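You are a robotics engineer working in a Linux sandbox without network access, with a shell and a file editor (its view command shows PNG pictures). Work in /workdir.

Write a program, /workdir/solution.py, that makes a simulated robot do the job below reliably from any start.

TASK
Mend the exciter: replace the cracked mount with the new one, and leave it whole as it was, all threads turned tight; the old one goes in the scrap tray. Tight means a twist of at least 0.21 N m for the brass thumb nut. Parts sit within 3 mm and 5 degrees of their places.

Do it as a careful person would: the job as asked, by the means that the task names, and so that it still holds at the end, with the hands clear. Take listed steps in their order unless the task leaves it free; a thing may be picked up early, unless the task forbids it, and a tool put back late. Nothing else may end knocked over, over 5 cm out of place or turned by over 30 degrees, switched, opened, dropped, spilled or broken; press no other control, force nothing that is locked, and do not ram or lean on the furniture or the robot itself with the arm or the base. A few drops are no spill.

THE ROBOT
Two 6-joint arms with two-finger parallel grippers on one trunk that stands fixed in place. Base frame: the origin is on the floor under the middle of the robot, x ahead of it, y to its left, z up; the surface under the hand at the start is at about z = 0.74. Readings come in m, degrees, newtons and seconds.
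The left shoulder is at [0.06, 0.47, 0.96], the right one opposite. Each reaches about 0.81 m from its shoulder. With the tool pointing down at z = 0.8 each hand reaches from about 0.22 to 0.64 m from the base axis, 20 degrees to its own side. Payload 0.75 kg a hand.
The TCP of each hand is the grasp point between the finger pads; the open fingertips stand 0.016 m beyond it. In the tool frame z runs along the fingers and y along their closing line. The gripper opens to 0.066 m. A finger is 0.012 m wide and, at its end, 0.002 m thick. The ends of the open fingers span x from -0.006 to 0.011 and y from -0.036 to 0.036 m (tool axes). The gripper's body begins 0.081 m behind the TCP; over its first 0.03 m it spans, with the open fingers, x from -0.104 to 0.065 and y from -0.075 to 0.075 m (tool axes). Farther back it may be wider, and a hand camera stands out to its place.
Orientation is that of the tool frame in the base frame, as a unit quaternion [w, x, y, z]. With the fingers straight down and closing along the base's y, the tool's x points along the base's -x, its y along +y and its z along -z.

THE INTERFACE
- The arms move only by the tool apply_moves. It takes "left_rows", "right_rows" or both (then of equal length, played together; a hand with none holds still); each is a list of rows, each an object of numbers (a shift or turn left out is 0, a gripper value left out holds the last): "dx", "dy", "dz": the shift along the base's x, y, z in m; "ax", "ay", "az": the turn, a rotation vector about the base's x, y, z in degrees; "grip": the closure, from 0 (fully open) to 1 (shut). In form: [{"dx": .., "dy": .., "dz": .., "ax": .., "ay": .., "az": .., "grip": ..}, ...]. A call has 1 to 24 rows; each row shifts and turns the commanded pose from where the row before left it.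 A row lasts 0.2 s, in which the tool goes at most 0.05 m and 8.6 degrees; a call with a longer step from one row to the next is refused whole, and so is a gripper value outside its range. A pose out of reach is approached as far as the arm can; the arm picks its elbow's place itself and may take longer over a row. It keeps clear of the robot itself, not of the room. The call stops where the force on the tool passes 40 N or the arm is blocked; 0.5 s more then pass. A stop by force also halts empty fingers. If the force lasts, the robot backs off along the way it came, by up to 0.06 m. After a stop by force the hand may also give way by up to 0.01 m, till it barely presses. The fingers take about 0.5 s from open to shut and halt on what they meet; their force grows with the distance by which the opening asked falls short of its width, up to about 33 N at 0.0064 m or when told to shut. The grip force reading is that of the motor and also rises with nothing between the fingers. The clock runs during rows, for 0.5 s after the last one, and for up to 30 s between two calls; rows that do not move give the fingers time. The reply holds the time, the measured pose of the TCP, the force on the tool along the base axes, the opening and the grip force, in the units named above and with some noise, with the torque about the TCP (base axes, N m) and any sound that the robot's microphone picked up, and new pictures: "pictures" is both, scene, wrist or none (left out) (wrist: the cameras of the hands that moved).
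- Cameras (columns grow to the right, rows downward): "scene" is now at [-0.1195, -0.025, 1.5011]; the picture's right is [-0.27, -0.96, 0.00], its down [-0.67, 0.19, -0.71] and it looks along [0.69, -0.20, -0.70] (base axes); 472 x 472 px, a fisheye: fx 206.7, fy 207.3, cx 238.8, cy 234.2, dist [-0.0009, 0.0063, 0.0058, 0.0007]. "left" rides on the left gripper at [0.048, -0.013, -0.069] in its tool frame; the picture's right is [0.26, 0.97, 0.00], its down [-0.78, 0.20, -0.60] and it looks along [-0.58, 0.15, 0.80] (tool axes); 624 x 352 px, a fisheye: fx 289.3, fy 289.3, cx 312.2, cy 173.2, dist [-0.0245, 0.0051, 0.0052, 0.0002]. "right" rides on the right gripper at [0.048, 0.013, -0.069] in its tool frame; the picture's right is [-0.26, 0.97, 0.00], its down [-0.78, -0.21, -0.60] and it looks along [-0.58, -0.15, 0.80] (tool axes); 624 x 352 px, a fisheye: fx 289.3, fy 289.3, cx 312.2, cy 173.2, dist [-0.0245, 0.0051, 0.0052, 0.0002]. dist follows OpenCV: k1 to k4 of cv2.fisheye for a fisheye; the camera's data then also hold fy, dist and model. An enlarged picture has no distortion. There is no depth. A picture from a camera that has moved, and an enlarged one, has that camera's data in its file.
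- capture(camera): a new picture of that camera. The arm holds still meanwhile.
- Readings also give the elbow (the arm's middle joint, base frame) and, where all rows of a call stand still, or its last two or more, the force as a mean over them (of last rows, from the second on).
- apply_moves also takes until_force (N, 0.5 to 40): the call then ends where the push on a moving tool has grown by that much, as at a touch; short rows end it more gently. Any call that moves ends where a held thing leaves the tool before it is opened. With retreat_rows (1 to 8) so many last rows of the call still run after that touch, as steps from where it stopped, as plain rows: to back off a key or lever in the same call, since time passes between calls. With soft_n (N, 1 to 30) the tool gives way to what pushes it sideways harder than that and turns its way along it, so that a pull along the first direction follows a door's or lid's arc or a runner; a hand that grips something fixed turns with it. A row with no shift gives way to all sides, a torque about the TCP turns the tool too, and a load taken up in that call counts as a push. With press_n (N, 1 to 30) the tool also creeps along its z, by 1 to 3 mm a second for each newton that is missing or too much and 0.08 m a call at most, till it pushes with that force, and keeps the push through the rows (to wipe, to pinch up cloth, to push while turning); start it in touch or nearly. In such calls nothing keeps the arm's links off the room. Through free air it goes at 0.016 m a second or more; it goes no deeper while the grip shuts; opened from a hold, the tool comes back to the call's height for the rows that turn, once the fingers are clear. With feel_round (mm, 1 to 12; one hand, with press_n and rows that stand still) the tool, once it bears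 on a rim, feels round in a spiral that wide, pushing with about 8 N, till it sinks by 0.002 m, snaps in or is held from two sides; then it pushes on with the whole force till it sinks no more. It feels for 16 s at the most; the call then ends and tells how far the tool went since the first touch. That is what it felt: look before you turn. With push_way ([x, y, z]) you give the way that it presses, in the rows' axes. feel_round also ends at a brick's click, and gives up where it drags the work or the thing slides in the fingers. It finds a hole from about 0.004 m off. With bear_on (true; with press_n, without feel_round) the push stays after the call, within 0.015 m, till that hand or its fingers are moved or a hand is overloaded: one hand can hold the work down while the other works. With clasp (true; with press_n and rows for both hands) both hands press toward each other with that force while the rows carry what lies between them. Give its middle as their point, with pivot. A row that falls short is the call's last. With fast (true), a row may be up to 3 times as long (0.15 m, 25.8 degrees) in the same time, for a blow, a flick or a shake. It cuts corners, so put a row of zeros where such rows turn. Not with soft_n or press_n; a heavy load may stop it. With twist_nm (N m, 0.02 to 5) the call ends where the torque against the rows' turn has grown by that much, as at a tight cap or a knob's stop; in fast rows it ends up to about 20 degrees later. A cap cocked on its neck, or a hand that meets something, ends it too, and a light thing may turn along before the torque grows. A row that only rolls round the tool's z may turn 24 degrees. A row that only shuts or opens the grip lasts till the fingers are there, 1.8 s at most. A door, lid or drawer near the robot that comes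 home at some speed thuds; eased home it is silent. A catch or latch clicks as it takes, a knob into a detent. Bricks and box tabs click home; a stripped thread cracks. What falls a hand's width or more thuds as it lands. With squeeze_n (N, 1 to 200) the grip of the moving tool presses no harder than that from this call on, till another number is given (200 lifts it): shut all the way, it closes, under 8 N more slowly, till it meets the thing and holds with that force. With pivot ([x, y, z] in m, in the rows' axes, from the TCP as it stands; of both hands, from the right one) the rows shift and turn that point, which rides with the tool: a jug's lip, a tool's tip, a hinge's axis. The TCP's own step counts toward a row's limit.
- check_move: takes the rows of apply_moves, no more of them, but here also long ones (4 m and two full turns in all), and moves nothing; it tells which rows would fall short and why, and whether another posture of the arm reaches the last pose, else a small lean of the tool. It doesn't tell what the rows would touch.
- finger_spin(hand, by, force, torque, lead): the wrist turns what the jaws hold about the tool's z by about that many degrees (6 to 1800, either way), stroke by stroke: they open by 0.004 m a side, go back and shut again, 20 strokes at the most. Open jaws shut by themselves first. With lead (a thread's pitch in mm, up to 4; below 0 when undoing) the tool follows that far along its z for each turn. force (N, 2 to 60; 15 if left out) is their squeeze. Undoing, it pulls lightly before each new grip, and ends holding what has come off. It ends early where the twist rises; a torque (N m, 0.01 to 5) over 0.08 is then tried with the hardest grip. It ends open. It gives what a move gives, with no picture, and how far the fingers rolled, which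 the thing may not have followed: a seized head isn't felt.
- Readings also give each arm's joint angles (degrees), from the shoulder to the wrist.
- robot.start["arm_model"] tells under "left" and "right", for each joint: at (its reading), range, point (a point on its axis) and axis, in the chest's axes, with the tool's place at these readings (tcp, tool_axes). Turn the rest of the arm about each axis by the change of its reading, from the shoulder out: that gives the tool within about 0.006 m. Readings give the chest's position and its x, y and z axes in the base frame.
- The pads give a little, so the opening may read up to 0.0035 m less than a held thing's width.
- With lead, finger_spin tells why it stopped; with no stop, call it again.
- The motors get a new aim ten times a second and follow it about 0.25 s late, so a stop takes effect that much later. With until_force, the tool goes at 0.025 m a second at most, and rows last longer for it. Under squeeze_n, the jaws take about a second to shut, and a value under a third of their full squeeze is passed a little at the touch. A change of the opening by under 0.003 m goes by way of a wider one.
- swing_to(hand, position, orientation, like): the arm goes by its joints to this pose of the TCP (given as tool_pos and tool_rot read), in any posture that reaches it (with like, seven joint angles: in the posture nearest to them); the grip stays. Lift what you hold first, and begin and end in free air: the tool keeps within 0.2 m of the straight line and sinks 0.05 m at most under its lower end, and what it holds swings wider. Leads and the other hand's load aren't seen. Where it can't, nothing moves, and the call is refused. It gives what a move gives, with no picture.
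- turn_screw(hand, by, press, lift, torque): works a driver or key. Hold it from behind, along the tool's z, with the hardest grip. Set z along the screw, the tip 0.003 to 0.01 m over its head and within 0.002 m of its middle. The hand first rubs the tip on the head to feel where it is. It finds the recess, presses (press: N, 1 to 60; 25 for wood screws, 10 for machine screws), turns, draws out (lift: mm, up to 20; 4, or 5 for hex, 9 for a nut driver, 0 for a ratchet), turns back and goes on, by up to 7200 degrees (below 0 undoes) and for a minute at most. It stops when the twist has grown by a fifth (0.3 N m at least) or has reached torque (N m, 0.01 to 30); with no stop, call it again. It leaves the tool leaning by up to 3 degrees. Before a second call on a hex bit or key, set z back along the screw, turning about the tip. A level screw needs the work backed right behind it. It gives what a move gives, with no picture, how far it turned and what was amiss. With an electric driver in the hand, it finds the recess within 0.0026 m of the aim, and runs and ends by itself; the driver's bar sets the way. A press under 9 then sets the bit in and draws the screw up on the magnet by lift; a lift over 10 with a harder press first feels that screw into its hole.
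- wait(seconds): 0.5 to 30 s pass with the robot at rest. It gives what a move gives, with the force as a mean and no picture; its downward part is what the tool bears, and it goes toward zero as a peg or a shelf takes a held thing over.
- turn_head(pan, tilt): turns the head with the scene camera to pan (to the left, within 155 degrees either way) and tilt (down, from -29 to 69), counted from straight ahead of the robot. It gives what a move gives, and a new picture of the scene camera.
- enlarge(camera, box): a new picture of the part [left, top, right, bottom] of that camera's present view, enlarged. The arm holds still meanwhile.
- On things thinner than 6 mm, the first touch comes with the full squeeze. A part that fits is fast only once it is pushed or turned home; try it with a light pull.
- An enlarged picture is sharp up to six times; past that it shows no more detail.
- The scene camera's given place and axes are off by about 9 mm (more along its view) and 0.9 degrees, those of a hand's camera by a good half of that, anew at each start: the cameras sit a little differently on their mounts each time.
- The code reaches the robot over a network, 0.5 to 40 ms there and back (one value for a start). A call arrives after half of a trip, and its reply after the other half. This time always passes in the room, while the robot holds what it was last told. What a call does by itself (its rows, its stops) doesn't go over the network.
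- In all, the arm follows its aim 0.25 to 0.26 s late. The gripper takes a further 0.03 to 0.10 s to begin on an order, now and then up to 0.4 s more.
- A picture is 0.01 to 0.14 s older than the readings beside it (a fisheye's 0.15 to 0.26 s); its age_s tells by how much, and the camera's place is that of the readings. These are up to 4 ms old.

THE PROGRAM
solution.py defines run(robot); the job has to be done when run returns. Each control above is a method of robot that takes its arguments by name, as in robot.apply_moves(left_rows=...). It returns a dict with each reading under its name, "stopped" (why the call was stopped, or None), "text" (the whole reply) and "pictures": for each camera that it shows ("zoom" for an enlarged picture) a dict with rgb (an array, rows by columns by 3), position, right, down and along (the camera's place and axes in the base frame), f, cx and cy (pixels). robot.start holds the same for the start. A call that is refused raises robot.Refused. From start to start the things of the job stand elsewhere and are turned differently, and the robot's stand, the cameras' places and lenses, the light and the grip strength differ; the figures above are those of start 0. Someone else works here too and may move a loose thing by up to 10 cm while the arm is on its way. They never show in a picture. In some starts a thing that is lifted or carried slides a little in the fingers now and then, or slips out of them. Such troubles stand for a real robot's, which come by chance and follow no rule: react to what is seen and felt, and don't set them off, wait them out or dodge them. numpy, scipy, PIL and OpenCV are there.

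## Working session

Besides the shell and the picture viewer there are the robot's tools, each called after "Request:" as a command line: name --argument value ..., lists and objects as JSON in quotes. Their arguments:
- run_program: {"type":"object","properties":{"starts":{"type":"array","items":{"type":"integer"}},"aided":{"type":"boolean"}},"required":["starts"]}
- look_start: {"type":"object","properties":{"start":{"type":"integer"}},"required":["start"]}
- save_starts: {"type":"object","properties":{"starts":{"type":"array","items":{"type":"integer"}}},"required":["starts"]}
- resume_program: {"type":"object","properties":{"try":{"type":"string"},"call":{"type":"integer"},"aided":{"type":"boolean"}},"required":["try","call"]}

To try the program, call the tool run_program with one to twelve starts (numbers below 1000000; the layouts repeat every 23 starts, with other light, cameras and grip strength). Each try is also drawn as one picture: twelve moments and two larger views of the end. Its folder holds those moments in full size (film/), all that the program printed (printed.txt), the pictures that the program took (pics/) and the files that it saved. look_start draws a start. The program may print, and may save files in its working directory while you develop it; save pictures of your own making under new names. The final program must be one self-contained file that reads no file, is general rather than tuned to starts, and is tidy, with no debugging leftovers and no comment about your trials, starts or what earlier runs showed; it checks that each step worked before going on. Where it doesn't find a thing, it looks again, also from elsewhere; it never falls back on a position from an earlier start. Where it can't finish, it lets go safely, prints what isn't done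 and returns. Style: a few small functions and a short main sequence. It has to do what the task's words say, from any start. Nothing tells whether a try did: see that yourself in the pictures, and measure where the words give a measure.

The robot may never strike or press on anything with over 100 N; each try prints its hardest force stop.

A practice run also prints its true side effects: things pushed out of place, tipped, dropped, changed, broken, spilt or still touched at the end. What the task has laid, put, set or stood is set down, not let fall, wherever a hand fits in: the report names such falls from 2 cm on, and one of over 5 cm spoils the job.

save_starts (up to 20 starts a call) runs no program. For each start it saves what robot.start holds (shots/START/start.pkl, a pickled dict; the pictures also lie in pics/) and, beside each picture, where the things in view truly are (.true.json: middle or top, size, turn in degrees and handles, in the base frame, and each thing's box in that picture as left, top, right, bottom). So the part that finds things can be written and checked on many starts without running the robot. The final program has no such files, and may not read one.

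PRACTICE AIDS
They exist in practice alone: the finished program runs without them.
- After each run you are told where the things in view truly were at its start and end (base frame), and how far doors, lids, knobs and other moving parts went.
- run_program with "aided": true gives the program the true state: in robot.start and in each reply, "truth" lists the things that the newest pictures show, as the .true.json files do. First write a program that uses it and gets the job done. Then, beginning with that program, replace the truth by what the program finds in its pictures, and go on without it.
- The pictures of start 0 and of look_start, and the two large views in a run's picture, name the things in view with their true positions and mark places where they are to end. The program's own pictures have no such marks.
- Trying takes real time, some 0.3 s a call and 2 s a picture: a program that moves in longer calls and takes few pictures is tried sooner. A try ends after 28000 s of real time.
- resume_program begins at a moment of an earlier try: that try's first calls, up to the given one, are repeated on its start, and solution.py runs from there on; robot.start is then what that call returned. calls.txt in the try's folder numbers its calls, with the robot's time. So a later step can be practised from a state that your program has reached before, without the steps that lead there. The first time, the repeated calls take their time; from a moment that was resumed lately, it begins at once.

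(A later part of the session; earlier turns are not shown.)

```bash
cd /workdir/dev; cat p1_geom.py p2_view.py
```

```text
from collections import namedtuple
from itertools import product
from operator import itemgetter

import cv2
import numpy as np
from scipy.spatial import ConvexHull
from scipy.spatial.transform import Rotation

# ---------------------------------------------------------------- poses (4 x 4, metres and degrees)


def turn(vector):
    return Rotation.from_rotvec(vector, degrees=True).as_matrix()


def angles(matrix):
    return Rotation.from_matrix(matrix[:3, :3]).as_rotvec(degrees=True)


def pose(place=(0, 0, 0), axes=np.eye(3)):
    matrix = np.eye(4)
    matrix[:3, :3], matrix[:3, 3] = axes, place
    return matrix


def carry(frame, points):
    return np.asarray(points) @ frame[:3, :3].T + frame[:3, 3]


def nudged(frame, step):
    """The frame shifted by step[:3] and turned about its origin by step[3:], both in the outer axes."""
    return pose(frame[:3, 3] + step[:3], turn(step[3:]) @ frame[:3, :3])


def raised(frame, height):
    return pose(frame[:3, 3] + [0, 0, height], frame[:3, :3])


def heading_of(vector):
    return np.degrees(np.arctan2(vector[1], vector[0]))


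def tilt_of(frame):
    return np.degrees(np.arccos(np.clip(frame[2, 2], -1, 1)))


def offset(frame, origin):
    """The step that takes origin to frame."""
    return np.r_[frame[:3, 3] - origin[:3, 3], angles(frame[:3, :3] @ origin[:3, :3].T)]


inv, norm, first = np.linalg.inv, np.linalg.norm, itemgetter(0)


class Solid:
    """A convex piece of a thing, given by its corners. A drawn one shows its edges, a firm one is in the way."""

    def __init__(self, corners, drawn=True, firm=True):
        hull = ConvexHull(corners)
        self.drawn, self.firm = drawn, firm
        self.planes, face = np.unique(hull.equations.round(6) + 0.0, axis=0, return_inverse=True)
        edges = [(*np.delete(simplex, k), face[i], face[j]) for i, simplex in enumerate(hull.simplices)
                 for k, j in enumerate(hull.neighbors[i]) if face[i] < face[j]]
        edges = np.array(edges)
        self.ends, self.sides = hull.points[edges[:, :2]], edges[:, 2:]
        self.sharp = np.einsum("ij,ij->i", *self.planes[self.sides.T, :3]) < 0.8

    def outline(self, eye):
        """The edges that face the eye: the silhouette and the creases."""
        facing = (self.planes @ np.r_[eye, 1] > 0)[self.sides].sum(1)
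        return self.ends[(facing == 1) | (facing == 2) & self.sharp]

    def hides(self, eye, points, skin=0.0003):
        start = self.planes @ np.r_[eye, 1] + skin
        slope = (points - eye) @ self.planes[:, :3].T
        cross = -start / np.where(np.abs(slope) < 1e-12, 1e-12, slope)
        enter = np.where(slope < 0, cross, 0).max(1)
        return enter < np.where(slope >= 0, cross, 1).min(1).clip(max=1)


def box(x, y, low, high, at=(0, 0), rounded=0, **kind):
    arc = rounded * (1 - np.array([(1, 0), (0.866, 0.5), (0.5, 0.866), (0, 1)]))
    return Solid([(at[0] + a * (x / 2 - dx), at[1] + b * (y / 2 - dy), z)
                  for a in (-1, 1) for b in (-1, 1) for dx, dy in arc for z in (low, high)], **kind)


def lathe(*rings, at=(0, 0), lying=None):
    """A round solid through rings of (radius, height); lying puts its axis along y at that height."""
    spoke = np.linspace(0, 2 * np.pi, 32, endpoint=False)
    points = np.array([(at[0] + r * np.cos(a), at[1] + r * np.sin(a), h) for r, h in rings for a in spoke])
    return Solid(points if lying is None else points[:, [0, 2, 1]] + [0, 0, lying])


class View:
    """One picture, with its lens and its edges."""

    def __init__(self, picture):
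        self.rgb, self.screens, self.share = picture["rgb"], [], 0
        self.focal = np.array([picture["f"], picture.get("fy", picture["f"])])
        self.centre, self.dist = np.array([picture["cx"], picture["cy"]]), picture.get("dist")
        axes = np.array([picture["right"], picture["down"], picture["along"]]).T
        self.pose = pose(picture["position"], Rotation.from_matrix(axes).as_matrix())
        self.lab = cv2.cvtColor(self.rgb.astype(np.float32) / 255, cv2.COLOR_RGB2Lab)
        smooth = cv2.GaussianBlur(self.lab, (0, 0), 0.8)
        gx, gy = cv2.Sobel(smooth, -1, 1, 0, scale=0.125), cv2.Sobel(smooth, -1, 0, 1, scale=0.125)
        self.slopes = np.dstack([gx, gy])
        field = np.dstack([(gx * gx - gy * gy).sum(2), 2 * (gx * gy).sum(2)])
        self.field = field / (norm(field, axis=2, keepdims=True) + 3.0 ** 2)

    def project(self, points):
        """Pixels of points given in the camera's frame."""
        flat, depth = points[..., :2], points[..., 2:]
        if self.dist is None:
            return flat / np.maximum(depth, 1e-4) * self.focal + self.centre
        radius = norm(flat, axis=-1, keepdims=True) + 1e-12
        theta = np.arctan2(radius, depth)
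        return flat / radius * theta * np.polyval([*self.dist[::-1], 1], theta ** 2) * self.focal + self.centre

    def sample(self, image, pixels):
        pixels = np.float32(pixels)
        return cv2.remap(image, pixels[..., 0], pixels[..., 1], cv2.INTER_LINEAR)

    def contour(self, things, screens=(), spacing=3.0):
        """Points and directions along the visible edges of things, a list of (solids, frame)."""
        eye, points, ways = self.pose[:3, 3], [], []
        for solids, frame in things:
            ends = carry(frame, np.vstack([s.outline(carry(inv(frame), eye)) for s in solids if s.drawn]))
            span = ends[:, 1] - ends[:, 0]
            sight = ends.mean(1) - eye
            seen = norm(np.cross(span, sight), axis=1) / (sight ** 2).sum(1) * self.focal[0]
            mark = np.arange(0.5, seen.sum() / spacing) * spacing
            edge = np.searchsorted(np.cumsum(seen), mark)
            points.append(ends[edge, 1] - span[edge] * ((np.cumsum(seen)[edge] - mark) / seen[edge])[:, None])
            ways.append(span[edge] / norm(span[edge], axis=1, keepdims=True))
        points, ways = np.vstack(points), np.vstack(ways)
        local = carry(inv(self.pose), points)
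        pixels = self.project(local)
        keep = (pixels > 3).all(1) & (pixels < np.array(self.rgb.shape[1::-1]) - 4).all(1)
        keep &= local[:, 2] > 0.5 * norm(local, axis=1)
        points, ways = points[keep], ways[keep]
        for solids, frame in [*things, *screens]:
            back = inv(frame)
            for solid in [solid for solid in solids if solid.firm]:
                keep = ~solid.hides(carry(back, eye), carry(back, points))
                points, ways = points[keep], ways[keep]
        return points, ways

    def flow(self, points, ways, pivot):
        """Pixels of edge points, the edges' normals, and how the pixels move with a step about the pivot."""
        back = inv(self.pose)
        pixels = self.project(carry(back, points))
        shift = np.stack([self.project(carry(back, points + 1e-5 * e)) - pixels for e in np.eye(3)], -1) / 1e-5
        along = np.einsum("nij,nj->ni", shift, ways)
        normals = along[:, ::-1] * [1, -1] / norm(along, axis=1, keepdims=True)
        return pixels, normals, np.concatenate([shift, np.radians(np.cross((points - pivot)[:, None], shift))], 2)

    def support(self, field, pixels, normals):
        """For each row of pixels, how well the edges there agree with these normals."""
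        double = np.c_[normals[:, 0] ** 2 - normals[:, 1] ** 2, 2 * normals.prod(1)]
        return self.sample(field, pixels).reshape(len(pixels), -1) @ double.ravel() / len(normals)

    def unexplained(self, things, blur):
        """The edges that do not belong to these things."""
        field = self.field.copy()
        for pixel in self.project(carry(inv(self.pose), self.contour(things, spacing=1.5)[0])) if things else []:
            cv2.circle(field, pixel.round().astype(int).tolist(), 2, (0, 0), -1)
        return cv2.GaussianBlur(field, (0, 0), blur)

    def scan(self, field, things, frame, places):
        """The place, among these, where things that ride on a frame lie best on edges: its score and the frame."""
        points, ways = self.contour([(solids, frame @ place) for solids, place in things])
        if len(points) < 12:
            return 0, frame
        points, ways = points[::len(points) // 70 + 1], ways[::len(points) // 70 + 1]
        shifts = places - frame[:3, 3] * [1, 1, 0]
        pixels = self.project(carry(inv(self.pose), points + shifts[:, None]))
        scores = self.support(field, pixels, self.flow(points, ways, frame[:3, 3])[1])
        return scores.max(), pose(shifts[scores.argmax()]) @ frame

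    def search(self, pixels, normals, motion, spread):
        """The step, within about spread, that lays most of the contour on edges."""
        rng = np.random.default_rng(0)
        motion = motion @ spread
        steps = rng.normal(size=(3000, 6))
        steps[0] = 0
        across = np.einsum("ni,nij->nj", normals, motion)
        reach = np.sqrt((across ** 2).sum(1).mean())
        blur = max(reach / 3, 1.5)
        while True:
            field = cv2.GaussianBlur(self.field, (0, 0), blur)
            shape = np.linalg.cholesky(inv(across.T @ across / len(across) / blur ** 2 + 4 * np.eye(6)))
            for _ in range(4):
                moved = pixels + (steps @ motion.reshape(-1, 6).T).reshape(len(steps), -1, 2)
                score = self.support(field, moved, normals) * (1 - 0.01 * (steps ** 2).sum(1))
                best = steps[np.argsort(-score)[:60]]
                steps = np.vstack([best, np.repeat(best, 10, 0) + rng.normal(size=(600, 6)) @ shape.T * 0.5])
            if blur <= 1.5:
                return spread @ best[0]
            blur = max(blur / 1.7, 1.5)

    def nearest_edges(self, pixels, normals, reach):
        """How far along each normal the nearest clear edge lies, and how clear it is (0 to 1)."""
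        marks = np.arange(-reach - 1, reach + 1.1, 0.5)
        line = pixels[:, None] + marks[:, None] * normals[:, None]
        slope = sum(self.sample(self.slopes[..., 3 * k:3 * k + 3], line) * normals[:, None, None, k] for k in (0, 1))
        size = norm(slope, axis=2)
        left, middle, right = size[:, :-2], size[:, 1:-1], size[:, 2:]
        merit = np.sqrt(middle) * ((middle > left) & (middle >= right)) * np.exp(-(marks[1:-1] / reach) ** 2)
        rows, peak = np.arange(len(pixels)), merit.argmax(1)
        left, middle, right = left[rows, peak], middle[rows, peak], right[rows, peak]
        finer = 0.25 * (right - left) / np.maximum(2 * middle - left - right, 1e-6)
        return marks[peak + 1] + finer.clip(-0.3, 0.3), (merit.max(1) > 0) * middle ** 2 / (middle ** 2 + 1.5 ** 2)

    def fit(self, things, frame, spread, screens=()):
        """Where things that ride on one frame are: the frame, its covariance and the share of matching edges.

        The frame is sought within spread: six standard deviations, or a matrix of them.
        """
        spread = np.diag(spread) if np.ndim(spread) == 1 else spread
        guess, information, share = frame, inv(spread @ spread.T), 0.0
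        prior = information
        for reach in (None, None, 4, 3, 2, 2):
            points, ways = self.contour([(solids, frame @ place) for solids, place in things], screens)
            if len(points) < 12:
                return guess, inv(prior), 0.0
            pixels, normals, motion = self.flow(points, ways, frame[:3, 3])
            if reach is None:
                some = slice(None, None, len(points) // 300 + 1)
                width = spread if frame is guess else spread / 4
                frame = nudged(frame, self.search(pixels[some], normals[some], motion[some], width))
                continue
            miss, clear = self.nearest_edges(pixels, normals, reach)
            across, step = np.einsum("ni,nij->nj", normals, motion), np.zeros(6)
            for _ in range(6):
                match = clear / (1 + ((miss - across @ step) / (0.3 * reach)) ** 2) ** 2
                information = across.T * (0.5 * match) @ across + prior
                step = np.linalg.solve(information, across.T @ (0.5 * match * miss) - prior @ offset(frame, guess))
            frame, share = nudged(frame, step), np.mean(clear * (np.abs(miss - across @ step) < 1))
        return frame, inv(information), share
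```

```bash
cd /workdir/dev; cat p3_parts.py p4_hand.py
```

```text
# ---------------------------------------------------------------- shapes, each standing on its own origin

def finger(side):
    """The wedge at the end of a finger and the rest of it, with the inner face of the tip at y = 0."""
    wedge = [(-2.6, 0, 16), (7.6, 0, 16), (-2.6, 2.2, 16), (7.2, 2.2, 16),
             (-18.4, 4.4, -28.7), (16, 4.4, -28.7), (-18.4, 20.7, -28.7), (16.4, 20.7, -28.7)]
    root = [(x, y, z) for z, xs, ys in ((-26, (-19, 17), (3, 21)), (-45, (-26, 30), (4, 28)), (-80, (-28, 30), (4, 28)))
            for x in xs for y in ys]
    scale = np.array([1, side, 1]) / 1000
    return [Solid(wedge * scale), Solid(root * scale, drawn=False)]


def bore(height, y=0):
    return lathe((0.0045, 0), (0.0045, height), at=(0, y))


FINGERS = {side: finger(side) for side in (1, -1)}
STUDS = {"left": 0.078, "right": -0.078}
STUD_TOP = 0.079
SEATS = {"mount": 0.014, "platform": 0.038, "bush": 0.046, "nut": 0.061}
ROUND = {"mount": 0.024, "bush": 0.015, "nut": 0.015}
SHAPES = {
    "board": [box(0.27, 0.66, -0.012, 0, at=(0.035, 0))],
    "bed": [box(0.1, 0.23, 0, 0.0136)],
    "studs": [lathe((0.004, 0.014), (0.004, 0.0778), (0.003, STUD_TOP), at=(0, y)) for y in STUDS.values()],
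    "nut": [lathe((0.008, 0), (0.008, 0.005)), lathe((0.0148, 0.005), (0.0148, 0.015)), bore(0.015)],
    "bush": [lathe((0.015, 0), (0.015, 0.015)), bore(0.015)],
    "mount": [lathe((0.02, 0), (0.02, 0.024)), bore(0.024)],
    "platform": [box(0.052, 0.2, 0, 0.008), *[bore(0.008, y) for y in STUDS.values()], box(0.03, 0.034, 0.008, 0.018),
                 lathe((0.019, -0.022), (0.021, -0.02), (0.021, 0.02), (0.019, 0.022), lying=0.034),
                 lathe((0.012, -0.032), (0.012, 0.032), lying=0.028)],
    "tray": [box(0.1, 0.12, 0.0297, 0.03, rounded=0.0075, firm=False), box(0.094, 0.114, 0, 0.004, drawn=False),
             *[box(0.003, 0.11, 0, 0.03, at=(x, 0), drawn=False) for x in (-0.0485, 0.0485)],
             *[box(0.09, 0.003, 0, 0.03, at=(0, y), drawn=False) for y in (-0.0585, 0.0585)]],
}


class Part:
    """A thing with its place on whatever carries it: the bed, a hand or, with None, the bench."""

    def __init__(self, name, place, on=None):
        self.name, self.kind, self.place, self.on = name, name.split()[-1], place, on

    def frame(self):
        return self.place if self.on is None else self.on.frame() @ self.place

    def set(self, frame, on):
        self.place, self.on = frame if on is None else inv(on.frame()) @ frame, on

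    def thing(self):
        return SHAPES[self.kind], self.frame()

    def corners(self, frame):
        return carry(frame, np.vstack([solid.ends.reshape(-1, 3) for solid in SHAPES[self.kind]]))

    def distance(self, points):
        """How far the points are from it at least; below zero inside it."""
        local = carry(inv(self.frame()), points)
        return np.min([(local @ s.planes[:, :3].T + s.planes[:, 3]).max(1) for s in SHAPES[self.kind] if s.firm], 0)


# ---------------------------------------------------------------- the arms

OPEN = 0.066
TIP = np.array([0.002, 0, 0.016])
DOWN = np.diag([-1.0, 1.0, -1.0])
SAG = np.array([0, -1.7, -0.65, 0, 0, 0])
FRICTION = np.array([0.12, 1.45, 0.5, 0.2, 0.35, 0.4])
LOAD = np.array([0, -0.8, -0.5, 0, 0, 0])
JOINTS, NO_SHOULDER, LIGHT = [0, 1, 2, 3, 4, 5], [0, 2, 3, 4, 5], [0, 3, 4, 5]


class Hand:
    """One arm. Its poses are in the bed's frame, corrected by what its camera has seen."""

    def __init__(self, robot, side, base):
        self.robot, self.side, self.base = robot, side, base
        model, chest = robot.start["arm_model"][side], np.array(robot.start["chest position"])
        self.used = np.any(model["axis"], axis=1)
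        self.home, self.pivots = np.array(model["at"])[self.used], np.array(model["point"])[self.used] + chest
        self.axes = np.array(model["axis"])[self.used]
        self.axes /= norm(self.axes, axis=1, keepdims=True)
        self.tool = pose(model["tcp"] + chest, Rotation.from_matrix(np.transpose(model["tool_axes"])).as_matrix())
        self.error = np.zeros(18)
        self.doubt = np.diag(np.square([1, 0.7, 0.7, 2.5, 2.5, 3.5, 0.015, 0.015, 0.012, 0.1, 0.1, 1.5,
                                        0.0015, 0.001, 0.0015, 0.3, 0.3, 0.3]))
        self.sag, self.friction, self.load = SAG.copy(), FRICTION.copy(), None
        self.read(robot.start)
        self.order, self.synced, self.camera = self.reading, False, None

    def chain(self, joints):
        """The tool's pose at these joint angles, and its step for a degree of each joint."""
        link, axes, pivots = np.eye(4), [], []
        for axis, pivot, matrix in zip(self.axes, self.pivots, turn(self.axes * (joints - self.home)[:, None])):
            axes.append(link[:3, :3] @ axis)
            pivots.append(carry(link, pivot))
            link = link @ pose(pivot - matrix @ pivot, matrix)
        tool = link @ self.tool
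        return tool, np.vstack([np.radians(np.cross(axes, tool[:3, 3] - np.array(pivots))).T, np.transpose(axes)])

    def solve(self, goal, joints, free=JOINTS):
        """The joint angles that come nearest to a pose; the light joints alone cannot mind its height."""
        weights, joints = np.array([1000, 1000, 1000 * (free != LIGHT), 0.3, 0.3, 1.5]), joints.copy()
        for _ in range(40):
            tool, jacobian = self.chain(joints)
            miss = offset(goal, tool) * weights
            step = np.linalg.lstsq(jacobian[:, free] * weights[:, None], miss, rcond=None)[0]
            joints[free] += step / max(1, np.abs(step).max() / 10)
            if np.abs(step).max() < 1e-3:
                return joints
        raise Trouble(f"a pose is out of the {self.side} arm's reach")

    def frame(self, error=None):
        """Where the tool is."""
        error = self.error if error is None else error
        return nudged(self.base, error[6:12]) @ self.chain(self.joints + error[:6])[0] @ nudged(np.eye(4), error[12:])

    def joints_for(self, goal, near, free=JOINTS):
        goal = inv(nudged(self.base, self.error[6:12])) @ goal @ inv(nudged(np.eye(4), self.error[12:]))
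        return self.solve(goal, near + self.error[:6], free) - self.error[:6]

    def read(self, reply):
        w, x, y, z = reply[f"{self.side}_tool_rot"]
        self.reading = pose(reply[f"{self.side}_tool_pos"], Rotation.from_quat([x, y, z, w]).as_matrix())
        self.joints = self.solve(self.reading, np.array(reply[f"{self.side}_joint angles"])[self.used])
        self.gap, self.reply = reply[f"{self.side}_finger_gap"], reply

    def lead(self, joints, ways=0):
        """The command that brings the joints to these angles from these sides, against weight and friction."""
        lag = self.sag + self.friction * ways
        lag[1] *= abs(self.chain(joints)[1][2, 1]) / np.radians(0.6)
        return self.chain(joints + lag + (0 if self.load is None else self.load))[0]

    def learn(self, before, aim, ways):
        """Correct the sag and the friction of the joints that have moved by how far they fell short."""
        short = (aim - self.joints).clip(-1, 1) * (ways * (self.joints - before) > 0.3)
        if self.load is None:
            self.sag += 0.25 * short
            self.friction = (self.friction + 0.1 * short * ways).clip(0.5 * FRICTION, 2 * FRICTION)
        else:
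            self.load += 0.4 * short

    def sync(self):
        """Give the arm a command that is exactly known, as it is not at the start or after a stop."""
        self.order = self.lead(self.joints)
        like = np.zeros(len(self.used))
        like[self.used] = self.joints
        self.read(self.robot.swing_to(hand=self.side, position=self.order[:3, 3].tolist(), like=like.tolist(),
                                      orientation=np.roll(Rotation.from_matrix(self.order[:3, :3]).as_quat(), 1).tolist()))
        self.synced = not self.reply["stopped"]

    def play(self, orders, **options):
        """Command the arm through a list of poses and gaps. False if the call was stopped."""
        rows = []
        for order in orders:
            if np.ndim(order) == 0:
                rows.append({"grip": float(np.clip(1 - order / OPEN, 0, 1))})
                continue
            step = offset(order, self.order).round(7)
            rolls = norm(step[:3]) < 1e-6 and norm(np.cross(step[3:], order[:3, 2])) < 1e-3
            count = int(max(norm(step[:3]) / 0.045, norm(step[3:]) / (23 if rolls else 8.2))) + 1
            rows += [dict(zip(("dx", "dy", "dz", "ax", "ay", "az"), (step / count).tolist()))] * count
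            self.order = order
        for row in range(0, len(rows), 24):
            self.read(self.robot.apply_moves(**{f"{self.side}_rows": rows[row:row + 24]}, **options))
            if self.reply["stopped"]:
                note("STOPPED", self.reply["stopped"])  # DBG
                self.order, self.synced = self.reading, False
                return False
        return True

    def move(self, goal, pace=0.025, touching=False):
        """Go straight to a pose, ending slowly.

        The shoulder moves in jerks and cannot raise a load, so the other joints stand in for it then.
        """
        start, before = self.frame(), self.joints
        step, joints, orders = offset(goal, start), before, []
        length, left = max(norm(step[:3]), norm(step[3:]) / 280), [0]
        while left[-1] <= length:
            left.append(left[-1] + min(pace, 0.001 + 0.6 * left[-1]))
        spared = length < 0.05 and abs(self.joints_for(goal, before)[1] - before[1]) < 1.3
        for share in 1 - np.array(left[-2::-1]) / left[-1]:
            joints, last = self.joints_for(nudged(start, step * share), joints), joints
            if spared or self.load is not None and joints[1] < last[1]:
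                joints = self.joints_for(nudged(start, step * share), last, NO_SHOULDER)
            ways = np.sign((joints - last).round(2))
            orders.append(self.lead(joints, ways))
        if not self.play(orders + orders[-1:]):
            raise Trouble(f"the {self.side} hand was {self.reply['stopped']}")
        if not touching:
            self.learn(before, joints, ways)
        note('   mv', self.side[0], 'S' if spared else '-', 'short', joints - self.joints, 'ways', ways[1:3], 'dq', (self.joints - before)[1:3], 'q3 %.0f' % joints[2], 'sag', self.sag[[1, 2, 4]], 'fr', self.friction[[1, 2, 4]], 'miss', offset(goal, self.frame()) * MM, '' if self.load is None else self.load)  # DBG

    def settle(self, goal, across, height, tries=6):
        """Bring the tool within these distances of a pose by small steps, with the shoulder at rest."""
        extra = np.zeros(6)
        for k in range(tries):
            miss = offset(goal, self.frame())
            if norm(miss[:2]) < across and abs(miss[2]) < height:
                break
            aim = self.joints_for(goal, self.joints, LIGHT if abs(miss[2]) < height else NO_SHOULDER)
            ways = np.sign((aim - self.joints).round(1))
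            self.play([self.lead(aim + extra, ways)] * 2)
            extra += 0.5 * (aim - self.joints).clip(-0.6, 0.6) * np.abs(ways)
        miss = offset(goal, self.frame())
        note('   settle', k, miss * MM)  # DBG
        return norm(miss[:2]) < 2 * across and abs(miss[2]) < 2 * height

    def feel(self, goal, twist=0):
        """Bear lightly on what lies under a pose and feel round it with the light joints, till the hand sinks."""
        extra = np.zeros(6)
        for k in range(14):
            size = np.clip(k - 2, 0, 8) / 4000
            step = size * np.array([np.cos(2.4 * k), np.sin(2.4 * k), 0, 0, 0, twist * np.sin(1.3 * k)])
            above = self.frame()[2, 3] > goal[2, 3] + 0.002
            aim = self.joints_for(nudged(goal, step), self.joints, NO_SHOULDER if above else LIGHT)
            aim[2] += np.degrees(0.001 if above else 0.005) / abs(np.degrees(self.chain(aim)[1][2, 2]))
            self.play([self.lead(aim + extra, np.sign((aim - self.joints).round(1)))] * 2)
            note('   feel', k, offset(self.frame(), goal) * MM, step[:2] * 1e3, np.array(self.reply[self.side + '_contact_force']))  # DBG
            if self.frame()[2, 3] < goal[2, 3] - 0.0035:
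                return
            extra[LIGHT] = (0.7 * extra + 0.5 * (aim - self.joints)).clip(-0.8, 0.8)[LIGHT]

    def relax(self):
        """Take all push off the joints, so that the arm rests where it is."""
        self.play([self.lead(self.joints)])

    def rolled(self, degrees):
        """The arm's command, turned about the hand's own axis."""
        return self.order @ pose(axes=turn([0, 0, degrees]))

    def grip(self, gap, **options):
        self.play([gap, self.order], **options)
        return self.gap

    def fingers(self, tool):
        return [(FINGERS[side], tool @ pose((0, side * self.gap / 2, 0))) for side in (1, -1)]

    def calibrate(self):
        """Find the camera's place on the hand from the open fingers in its picture."""
        view = View(self.robot.capture(camera=self.side)["pictures"][self.side])
        view.pose = inv(self.reading) @ view.pose
        tool, _, share = view.fit(self.fingers(np.eye(4)), np.eye(4), [0.006, 0.004, 0.007, 0.3, 0.3, 0.3])
        note('cal', self.side, share)  # DBG
        if share < 0.5:
            raise Trouble(f"the {self.side} hand's camera does not show its fingers")
        self.camera = inv(tool) @ view.pose

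    def look(self, things, screens=()):
        """Take a picture and learn from the known things in it where the hand is."""
        self.read(self.robot.apply_moves(**{f"{self.side}_rows": [{}]}, pictures="wrist"))
        view, tool = View(self.reply["pictures"][self.side]), self.frame()
        view.pose = tool @ self.camera
        sizes = np.sqrt(np.diag(self.doubt)) / 100
        effect = np.transpose([offset(self.frame(self.error + e), tool) for e in np.diag(sizes)]) / sizes
        self.doubt[12:, 12:] += np.diag(np.square([0.0003] * 3 + [0.05] * 3))
        prior = effect @ self.doubt @ effect.T
        room = np.linalg.cholesky(prior + np.diag(np.square([0.0015] * 3 + [0.4] * 3)))
        anchor = pose(tool[:3, 3])
        found, blur, share = view.fit([(solids, inv(anchor) @ frame) for solids, frame in things], anchor, room,
                                      [*self.fingers(tool), *screens])
        seen = offset(anchor @ inv(found) @ tool, tool)
        if share > 0.45:
            gain = self.doubt @ effect.T @ inv(prior + blur)
            self.error, self.doubt = self.error + gain @ seen, self.doubt - gain @ effect @ self.doubt
        view.pose, view.screens, view.share = self.frame() @ self.camera, self.fingers(self.frame()), share
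        note("look", self.side, seen * MM, share)  # DBG
        return view

    def shoulder(self):
        return carry(self.base, self.pivots[1])

    def bearing(self, point):
        return heading_of(point - self.shoulder())

    def distance(self, point):
        return norm((point - self.shoulder())[..., :2], axis=-1)

    def stretch(self, tool):
        """How far the wrist is from the shoulder."""
        return norm(carry(tool, [0, 0, -0.2]) - self.shoulder())

    def slopes(self, tool):
        """By how many degrees the upper arm rises, the wrist bends, and the forearm rolls to bend it that way."""
        arm = carry(tool, [0, 0, -0.2]) - self.shoulder()
        line, fold = np.degrees([np.arctan2(arm[2], norm(arm[:2])), np.arccos(min(norm(arm) / 0.606, 1))])
        ahead, aside, up = tool[:3, 2] @ turn([0, 0, heading_of(arm)]) @ turn([0, fold - line, 0])
        return line + fold, np.degrees(np.arccos(ahead)), abs(heading_of([-up, aside]))


class Trouble(Exception):
    """A step has not worked."""


def tool_at(point, heading, lean):
    """The tool's pose with the middle of the fingertips at a point, leaning back from a heading."""
    axes = turn([0, 0, heading]) @ turn([0, -lean, 0]) @ DOWN
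    return pose(np.subtract(point, axes @ TIP), axes)


def hand_points(gap):
    """Points on the fingers, the camera and the gripper's body, in the tool's frame."""
    fingers = [(x, side * (gap * 500 + y), 16 - d) for d in (0, 8, 16, 25, 35, 45, 60) for side in (1, -1)
               for x in (-3 - 0.35 * d, 2, 8 + 0.2 * d) for y in (0.1 * d, 2 + 0.41 * d)]
    camera = [(x, y, -55) for x in (30, 50, 70) for y in (-35, -12, 12, 35)]
    body = [(x, y, -81) for x in range(-100, 71, 17) for y in range(-75, 76, 15)]
    body += [(x, y, z) for x in (-100, 65) for y in range(-60, 61, 20) for z in range(-100, -181, -20)]
    return np.array(fingers + camera + body) / 1000
```

```bash
cd /workdir/dev; cat p5_scene.py p6_plan.py
```

```text
# ---------------------------------------------------------------- what lies where

BOARD_TOP = 0.752
FLAT = np.array([0.003, 0.003, 0.0003, 0.05, 0.05, 1])
HELD = np.array([0.002, 0.002, 0.002, 3, 3, 1])
LOOSE = np.array([0.004, 0.004, 0.004, 6, 6, 3])
CLEAR = 0.11


def grid(centre, reach, step):
    xs, ys = (np.arange(-r, r + 1e-6, step) for r in reach)
    return np.array([(centre[0] + x, centre[1] + y, 0) for x in xs for y in ys])


def attitudes(part):
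    """The ways in which a thing may have come to rest on the level z = 0."""
    if part.kind not in ROUND:
        return [pose(axes=turn([0, 0, heading])) for heading in range(-90, 90, 6)]
    tilts = [(0, 0), *[(25, heading) for heading in range(0, 360, 90)]]
    tilts += [(90, heading) for heading in range(0, 360 if part.kind == "nut" else 180, 30)]
    tilts += [(180, 0)] * (part.kind == "nut")
    frames = [pose(axes=turn([0, 0, heading]) @ turn([0, tilt, 0])) for tilt, heading in tilts]
    return [landed(part, frame, np.zeros(3)) for frame in frames]


def landed(part, frame, point):
    """The frame, shifted so that the part rests on a point."""
    middle = carry(frame, [0, 0, ROUND.get(part.kind, 0) / 2])
    return pose(point - [*middle[:2], part.corners(frame)[:, 2].min()]) @ frame


def blueness(view, points):
    pixels = view.project(carry(inv(view.pose), points))
    return -np.median(view.sample(view.lab, pixels[None])[..., 2])


def levelled(frame, height):
    return pose([*frame[:2, 3], height], turn([0, 0, heading_of(frame[:3, 0])]))


class Scene:
    """The two hands and the things on the bench, in the frame that the exciter's bed had at the start."""

    def __init__(self, robot):
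        self.robot, self.head, self.wide = robot, pose((0, 0, -BOARD_TOP)), None
        self.hands = [Hand(robot, side, self.head) for side in STUDS]
        self.board, self.bed = Part("board", pose()), Part("bed", pose())
        self.platform = Part("platform", pose((0, 0, SEATS["platform"])), self.bed)
        self.mounts, self.bushes, self.nuts = (
            [Part(f"{side} {kind}", pose((0, y, SEATS[kind])), self.bed) for side, y in STUDS.items()]
            for kind in ("mount", "bush", "nut"))
        self.studs, self.tray, self.spare = Part("studs", pose(), self.bed), Part("tray", None), Part("new mount", None)
        self.parts = [self.board, self.bed, self.studs, self.platform, *self.mounts, *self.bushes, *self.nuts]
        self.missing, self.cracked = {}, None

    def lose(self, part, view=None):
        """Note that a part has to be sought, first in this picture. Gives the trouble to raise."""
        self.missing[part] = view
        return Trouble(f"the {part.name} is not where it was")

    def stud_under(self, part):
        """Where across the bed a part sits on the studs, or None."""
        place = inv(self.bed.frame()) @ part.frame()
        seats = [0] if part is self.platform else STUDS.values() if part.kind in ROUND else []
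        return next((y for y in seats if norm(place[:2, 3] - [0, y]) < 0.005 and place[2, 3] < STUD_TOP - 0.002), None)

    def others(self, *parts):
        return [p for p in self.parts if p not in parts and p.on not in parts]

    def group(self, part):
        """The shapes of a part and of what it carries, with their places on it."""
        return [(SHAPES[part.kind], pose())] + [(SHAPES[p.kind], p.place) for p in self.parts if p.on is part]

    def held(self, hand):
        return next((part for part in self.parts if part.on is hand), None)

    def ground(self, points, part):
        """The points, set down on whatever lies under them."""
        points = points * [1, 1, 0]
        heights, under = np.full(len(points), -0.012), self.others(part, self.studs)
        for level in (0, 0.004, *SEATS.values()):
            heights[np.min([p.distance(points + [0, 0, level - 0.001]) for p in under], 0) < 0] = level
        return points + heights[:, None] * [0, 0, 1]

    def travel(self, hand, goal):
        """Go to a pose over the top of everything."""
        part = self.held(hand)
        floor = CLEAR + (TIP[2] if part is None else hand.frame()[2, 3] - part.frame()[2, 3])
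        if hand.frame()[2, 3] < floor - 0.01:
            hand.move(raised(hand.frame(), floor - hand.frame()[2, 3]))
        hand.sync()
        if goal[2, 3] < floor - 0.005:
            hand.move(raised(goal, floor - goal[2, 3]))
        hand.move(goal)

    def clear(self, busy=None):
        """Move the empty hands, but for a busy one, out of the way and out of the head's view."""
        for hand in self.hands:
            side = np.sign(STUDS[hand.side])
            rest = hand.base @ tool_at([0.3, 0.4 * side, 1.0], -10 * side, 0)
            if hand is not busy and not self.held(hand) and norm(offset(rest, hand.frame())[:3]) > 0.03:
                hand.move(raised(hand.frame(), max(0.03, 0.15 - hand.frame()[2, 3])))
                hand.move(rest, pace=0.04)

    def look(self, hand, *unsure):
        """A picture from a hand, placed by the things whose places are known."""
        unsure = [p for p in self.parts if p in unsure or isinstance(p.on, Hand)]
        return hand.look([p.thing() for p in self.others(*unsure)], [p.thing() for p in unsure])

    def look_down(self, hand, point, *unsure):
        """A picture of a point from high above it, or from as near as the hand reaches."""
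        bearing = hand.bearing(point)
        reach = np.clip(hand.distance(point) - 0.08, 0.3, 0.54)
        self.travel(hand, tool_at(hand.shoulder() * [1, 1, 0] + turn([0, 0, bearing]) @ [reach, 0, 0.16], bearing, 10))
        return self.look(hand, *unsure)

    def use(self, hand):
        """Make room for a hand, which gets its bearings when it is first used."""
        self.clear(hand)
        if hand.camera is None:
            hand.calibrate()
            for x, y in ((0, 0), (0, 0.08), (0, -0.08), (-0.06, 0), (0.06, 0)):
                if self.look_down(hand, carry(self.bed.frame(), [x, y, 0])).share > 0.5:
                    return hand
            raise Trouble(f"the {hand.side} hand's camera does not show the exciter")
        return hand

    def locate(self, view, part, spread=None):
        """Bring a part's place up to date from a picture. False if it does not show there."""
        if spread is None:
            spread = HELD if isinstance(part.on, Hand) else FLAT if tilt_of(part.frame()) < 5 else LOOSE
        screens = [*view.screens, *[p.thing() for p in self.others(part)]]
        if part is self.bed and len(view.contour([part.thing()], screens)[0]) < 70:
            note('  bed hidden')  # DBG
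            return True
        for width in (1, 2.5):
            frame, _, share = view.fit(self.group(part), part.frame(), spread * width, screens)
            note('  locate', part.name, offset(frame, part.frame()) * MM, '->', frame[:3, 3] * 1e3, share)  # DBG
            if share > (0.58 if part.kind in ROUND else 0.5):
                part.set(frame, part.on)
                return True
        return False

    def watch(self, hand, *parts):
        """Look with a hand's camera and make sure that these parts are about where they were."""
        view = self.look(hand, *[part for part in parts if part is not self.bed])
        for part in parts:
            if not self.locate(view, part):
                shot(self, view, 'lost')  # DBG
                raise self.lose(part, view)
        shot(self, view, parts[-1].kind)  # DBG
        return view

    def zoom(self, centre, reach):
        """An enlarged picture of a patch of the bench from the head."""
        corners = [(centre[0] + x, centre[1] + y, z) for x in (-reach[0], reach[0]) for y in (-reach[1], reach[1])
                   for z in (0, 0.05)]
        pixels = self.wide.project(carry(inv(self.head @ self.wide.pose), corners))
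        pixels = pixels.clip(0, np.array(self.wide.rgb.shape[1::-1]) - 1).astype(int)
        picture = self.robot.enlarge(camera="scene", box=[*pixels.min(0).tolist(), *pixels.max(0).tolist()])
        view = View(picture["pictures"]["zoom"])
        view.pose = self.head @ view.pose
        return view

    def survey(self, centre, reach, *unsure):
        """An enlarged picture, placed by the things whose places are known."""
        view = self.zoom(centre, reach)
        frame, _, share = view.fit([p.thing() for p in self.others(*unsure)], pose(), [0.002] * 3 + [0.2] * 3)
        if share > 0.5:
            view.pose = inv(frame) @ view.pose
        return view

    def find_exciter(self):
        """Find the exciter on its board, and count all places from its bed."""
        self.clear()
        for pan in (0, 25, -25):
            self.wide = View(self.robot.turn_head(pan=pan, tilt=50)["pictures"]["scene"])
            centre = turn([0, 0, pan]) @ [0.52, 0, 0]
            view = self.zoom(centre, (0.2, 0.48))
            field, places = view.unexplained([], 2), grid(centre, (0.2, 0.4), 0.007)
            frames = [pose(centre, turn([0, 0, heading])) for heading in range(-90, 90, 10)]
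            frame = max((view.scan(field, self.group(self.bed), f, places) for f in frames), key=first)[1]
            frame, _, share = view.fit([p.thing() for p in self.parts], frame, [0.008, 0.008, 0.01, 1, 1, 4])
            note('exciter', frame[:3, 3] * 1e3, share)  # DBG
            if share > 0.6:
                eye = view.pose[:3, 3]
                level = pose(eye, turn(np.degrees(np.cross(frame[:3, 2], [0, 0, 1])))) @ pose(-eye) @ frame
                for hand in self.hands:
                    hand.base = inv(level) @ self.head
                self.head = inv(frame) @ self.head
                return
        raise Trouble("the exciter is not to be seen")

    def seek(self, view, part, centre, reach):
        """The best match for a part in a patch of a picture: its share of edges and its frame."""
        known = [p.thing() for p in self.others(part)] + view.screens
        field = view.unexplained(known, view.focal[0] * 0.002 / norm(view.pose[:3, 3] - centre))
        places, matches = self.ground(grid(centre, reach, 0.003), part), []
        guesses = [view.scan(field, self.group(part), pose(centre) @ frame, places) for frame in attitudes(part)]
        for score, guess in sorted(guesses, key=first)[-5:]:
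            frame, _, share = view.fit(self.group(part), guess, LOOSE, known)
            if not 8 < tilt_of(frame) < 172:
                low = part.corners(frame).mean(0) * [1, 1, 0]
                level = self.ground(low[None], part)[0]
                flat = levelled(frame, frame[2, 3]) @ pose(axes=turn([180 * (tilt_of(frame) > 90), 0, 0]))
                if abs(part.corners(flat)[:, 2].min() - level[2]) < 0.005:
                    flat = landed(part, flat, np.r_[flat[:2, 3], level[2]])
                frame, _, share = view.fit(self.group(part), flat, FLAT, known)
            note('  seek', part.name, score, share, frame[:3, 3] * 1e3, tilt_of(frame))  # DBG
            matches.append((min(share, 3 * score), frame))
        return max(matches, key=first)

    def way_up(self, view, part, frame):
        """A bush is the same at both ends. The new mount has its grey face on top."""
        if part.kind not in ("bush", "mount"):
            return frame
        ends = [frame, frame @ pose((0, 0, ROUND[part.kind]), turn([180, 0, 0]))]
        sight = view.pose[:3, 3] - frame[:3, 3]
        far, near = sorted(ends, key=lambda end: end[:3, 2] @ sight)
        if part is self.spare and near[:3, 2] @ sight > 0.25 * norm(sight):
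            ring = [turn([0, 0, angle]) @ [0.011, 0, ROUND["mount"]] for angle in range(0, 360, 15)]
            note('  face', blueness(view, carry(near, ring)))  # DBG
            return far if blueness(view, carry(near, ring)) > 14 else near
        return min(ends, key=tilt_of)

    def views(self, part):
        """Pictures in which to seek a part: round its last place and all over the board, from the head and a hand."""
        patches = [np.array([0, y, 0]) for y in (0.24, -0.24, 0)]
        if part.place is not None:
            patches.insert(0, part.frame()[:3, 3] * [1, 1, 0])
        if self.missing.get(part):
            yield self.missing[part], patches[0], (0.04, 0.04)
        self.clear()
        for centre in patches:
            yield self.survey(centre, (0.19, 0.17), part), centre, (0.17, 0.15)
        around = grid(patches[0], (0.05, 0.06), 0.1)
        for centre in [patches[0], *around, *grid((0.03, 0), (0.06, 0.24), 0.12)]:
            hand = min(self.hands, key=lambda hand: hand.distance(centre) - bool(self.held(hand)))
            yield self.look_down(self.use(hand), centre, part), centre, (0.08, 0.1)

    def find(self, part):
        """Seek a part until it shows."""
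        for view, centre, reach in self.views(part):
            share, frame = self.seek(view, part, centre, reach)
            if share > 0.7:
                part.set(self.way_up(view, part, frame), None)
                if self.stud_under(part) is not None:
                    part.set(part.frame(), self.bed)
                self.parts += [part] * (part not in self.parts)
                self.missing.pop(part, None)
                shot(self, view, 'found')  # DBG
                return
            shot(self, view, 'sought')  # DBG
        raise Trouble(f"the {part.name} is not to be seen")

    def find_cracked(self):
        """Find the one of the two mounts whose rubber is not the sound blue."""
        self.clear()
        view = self.survey(self.bed.frame()[:3, 3], (0.08, 0.14))
        blues = []
        for mount in self.mounts:
            facing = heading_of(view.pose[:3, 3] - mount.frame()[:3, 3])
            side = [turn([0, 0, facing + a]) @ [0.018, 0, z] for a in range(-50, 51, 10) for z in (0.004, 0.008, 0.012)]
            blues.append(blueness(view, mount.frame()[:3, 3] + np.array(side)))
        note('blue', np.array(blues)); shot(self, view, 'mounts')  # DBG
        if np.ptp(blues) < 5:
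            raise Trouble("the cracked mount cannot be told from the sound one")
        self.cracked = self.mounts[np.argmin(blues)]


# ---------------------------------------------------------------- where to put things and how to hold them

GRIP_HEIGHT = {"nut": 0.005, "bush": 0.005, "mount": 0.013, "platform": 0.024}
WIDTH = {"nut": 0.03, "bush": 0.03, "mount": 0.04, "platform": 0.042}
ROOM = 0.014
LEANS = (-38, 44)
Plan = namedtuple("Plan", "cost hand lean take put", defaults=[None] * 4)


def grip_point(part, frame):
    """Where the fingertips go: on a part that has fallen over, just under its widest place."""
    if tilt_of(frame) < 45:
        return carry(frame, [0, 0, GRIP_HEIGHT[part.kind]])
    widest = carry(frame, [0, 0, 0.01 if part.kind == "nut" else ROUND[part.kind] / 2])
    return np.r_[widest[:2], max(widest[2] - 0.004, part.corners(frame)[:, 2].min() + 0.004)]


def excess(value, limit, scale):
    return (np.maximum(value - limit, 0) / scale) ** 2


def stance(scene, hand, part, point, lean, headings):
    """The cost and the heading of the best hold at a point: in easy reach and clear of other things."""
    points, bearing, options = hand_points(WIDTH[part.kind] + ROOM), hand.bearing(point), []
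    for heading in headings or bearing + np.arange(-60, 61, 15):
        tool, swing = tool_at(point, heading, lean), abs((heading - bearing + 180) % 360 - 180)
        _, bend, roll = hand.slopes(tool)
        cost = (swing / 45) ** 2 + excess(swing, 110, 3) + excess(25, bend, 4) + excess(roll, 80, 4)
        cost += excess(hand.stretch(raised(tool, max(0.03, CLEAR - point[2]))), 0.56, 0.007)
        cost += excess(carry(tool, [0, 0, -0.2])[0], 0.15, 0.02)
        if cost < 500:
            near = [p for p in scene.others(part) if p.distance(point[None])[0] < 0.25]
            cost += sum(excess(0.012, p.distance(carry(tool, points)).min(), 0.004) for p in near)
        options.append((cost, heading))
    return min(options)


def holds(hand, part, start, end):
    """The ways to hold a part: the headings when taking and putting it, and by how much the lean has to change."""
    tilt = tilt_of(start)
    if part.kind == "platform":
        return [(*[[heading_of(frame[:3, 0]) - 90 * np.sign(STUDS[hand.side])] for frame in (start, end)], 0)]
    if tilt < 8:
        return [(None, None, 0)]
    return [([heading_of(way * start[:2, 2])] if tilt < 172 else None, None, way * tilt) for way in (1, -1)]


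def plan(scene, part, start, end):
    """The best way for one hand to carry a part from one frame to another.

    A part that has fallen over is turned so far toward upright that it tips the rest of the way, or on to its side.
    """
    plans, spare = [Plan(1e9)], np.interp(tilt_of(start), [45, 90, 180], [0, 25, 100])
    points = grip_point(part, start), grip_point(part, raised(end, 0.007 * (spare > 10)))
    for hand in [hand for hand in scene.hands if hand.distance(np.array(points)).max() < 0.7]:
        for takes, puts, change in holds(hand, part, start, end):
            for lean in np.linspace(*LEANS, 13) if change else range(10, 36, 5):
                later = np.clip(lean + change, *LEANS)
                cost = excess(abs(lean + change - later), spare, 3) + (abs(lean - 18) + abs(later - 18)) / 10
                if cost > 50:
                    continue
                take = stance(scene, hand, part, points[0], lean, takes)
                put = stance(scene, hand, part, points[1], later, puts)
                if part.kind == "platform":
                    low, high = (hand.slopes(tool_at(p, h[1], lean))[0] for p, h in zip(points, (take, put)))
                    cost += excess(high, low, 0.7)
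                plans.append(Plan(cost + take[0] + put[0], hand, lean, take[1], put[1]))
    return min(plans, key=first)


def free_places(scene, part, taken):
    """Places on the board with their cost: for each heading of the part, a grid of them."""
    places, long = grid((0.03, 0), (0.11, 0.3), 0.01), part.kind == "platform"
    for heading in range(-75, 76, 15) if long else [0]:
        cost = 10 * norm(places - part.frame()[:3, 3], axis=1) + abs(heading) / 45 + excess(-0.05, places[:, 0], 0.02)
        for along in np.linspace(-0.08, 0.08, 5) if long else [0]:
            points = places + turn([0, 0, heading]) @ [0, along, 0.008]
            gaps = np.min([p.distance(points) for p in scene.others(part, scene.board) + taken], 0)
            off_board = (np.abs(points[:, :2] - [0.03, 0]) > [0.115, 0.301]).any(1)
            in_tray = scene.tray.distance(points * [1, 1, 0]) < 0.01
            cost += excess(0.06 if tilt_of(part.frame()) < 45 else 0.1, gaps, 0.015) + 100 * (off_board | in_tray)
        yield heading, places, cost


def reach_costs(scene, part, heading, places):
    """What places cost in reach: for either hand, for both, and close to either.

    The platform has to go along the arc that the hand sweeps with its shoulder at rest.
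    """
    if part.kind == "platform":
        wrists = [(hand, [0, 0.085 * np.sign(STUDS[hand.side]), 0]) for hand in scene.hands]
        return [((hand.distance(places + turn([0, 0, heading]) @ wrist) + 0.022
                  - hand.distance(carry(scene.bed.frame(), wrist))) / 0.008) ** 2 for hand, wrist in wrists]
    far, near = ([excess(hand.distance(places), limit, 0.02) for hand in scene.hands] for limit in (0.58, 0.46))
    return [*far, sum(far), *near]


def parking(scene, part, onward, taken=()):
    """A free place on the board from where a part can later be carried on to a frame."""
    options = []
    for heading, places, cost in free_places(scene, part, list(taken)):
        for total in cost + np.array(reach_costs(scene, part, heading, places)):
            if total.min() < 100:
                place = pose(places[total.argmin()], turn([0, 0, heading]))
                carries = plan(scene, part, part.frame(), place).cost + plan(scene, part, place, onward).cost
                options.append((cost[total.argmin()] + carries, place))
    cost, place = min(options, key=first, default=(1e9, None))
    if cost > 1000:
        raise Trouble(f"there is no place within reach for the {part.name}")
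    note('SPOT', part.name, cost, place[:2, 3] * 1e3, heading_of(place[:2, 0]))  # DBG
    return Part(part.name, place)
```

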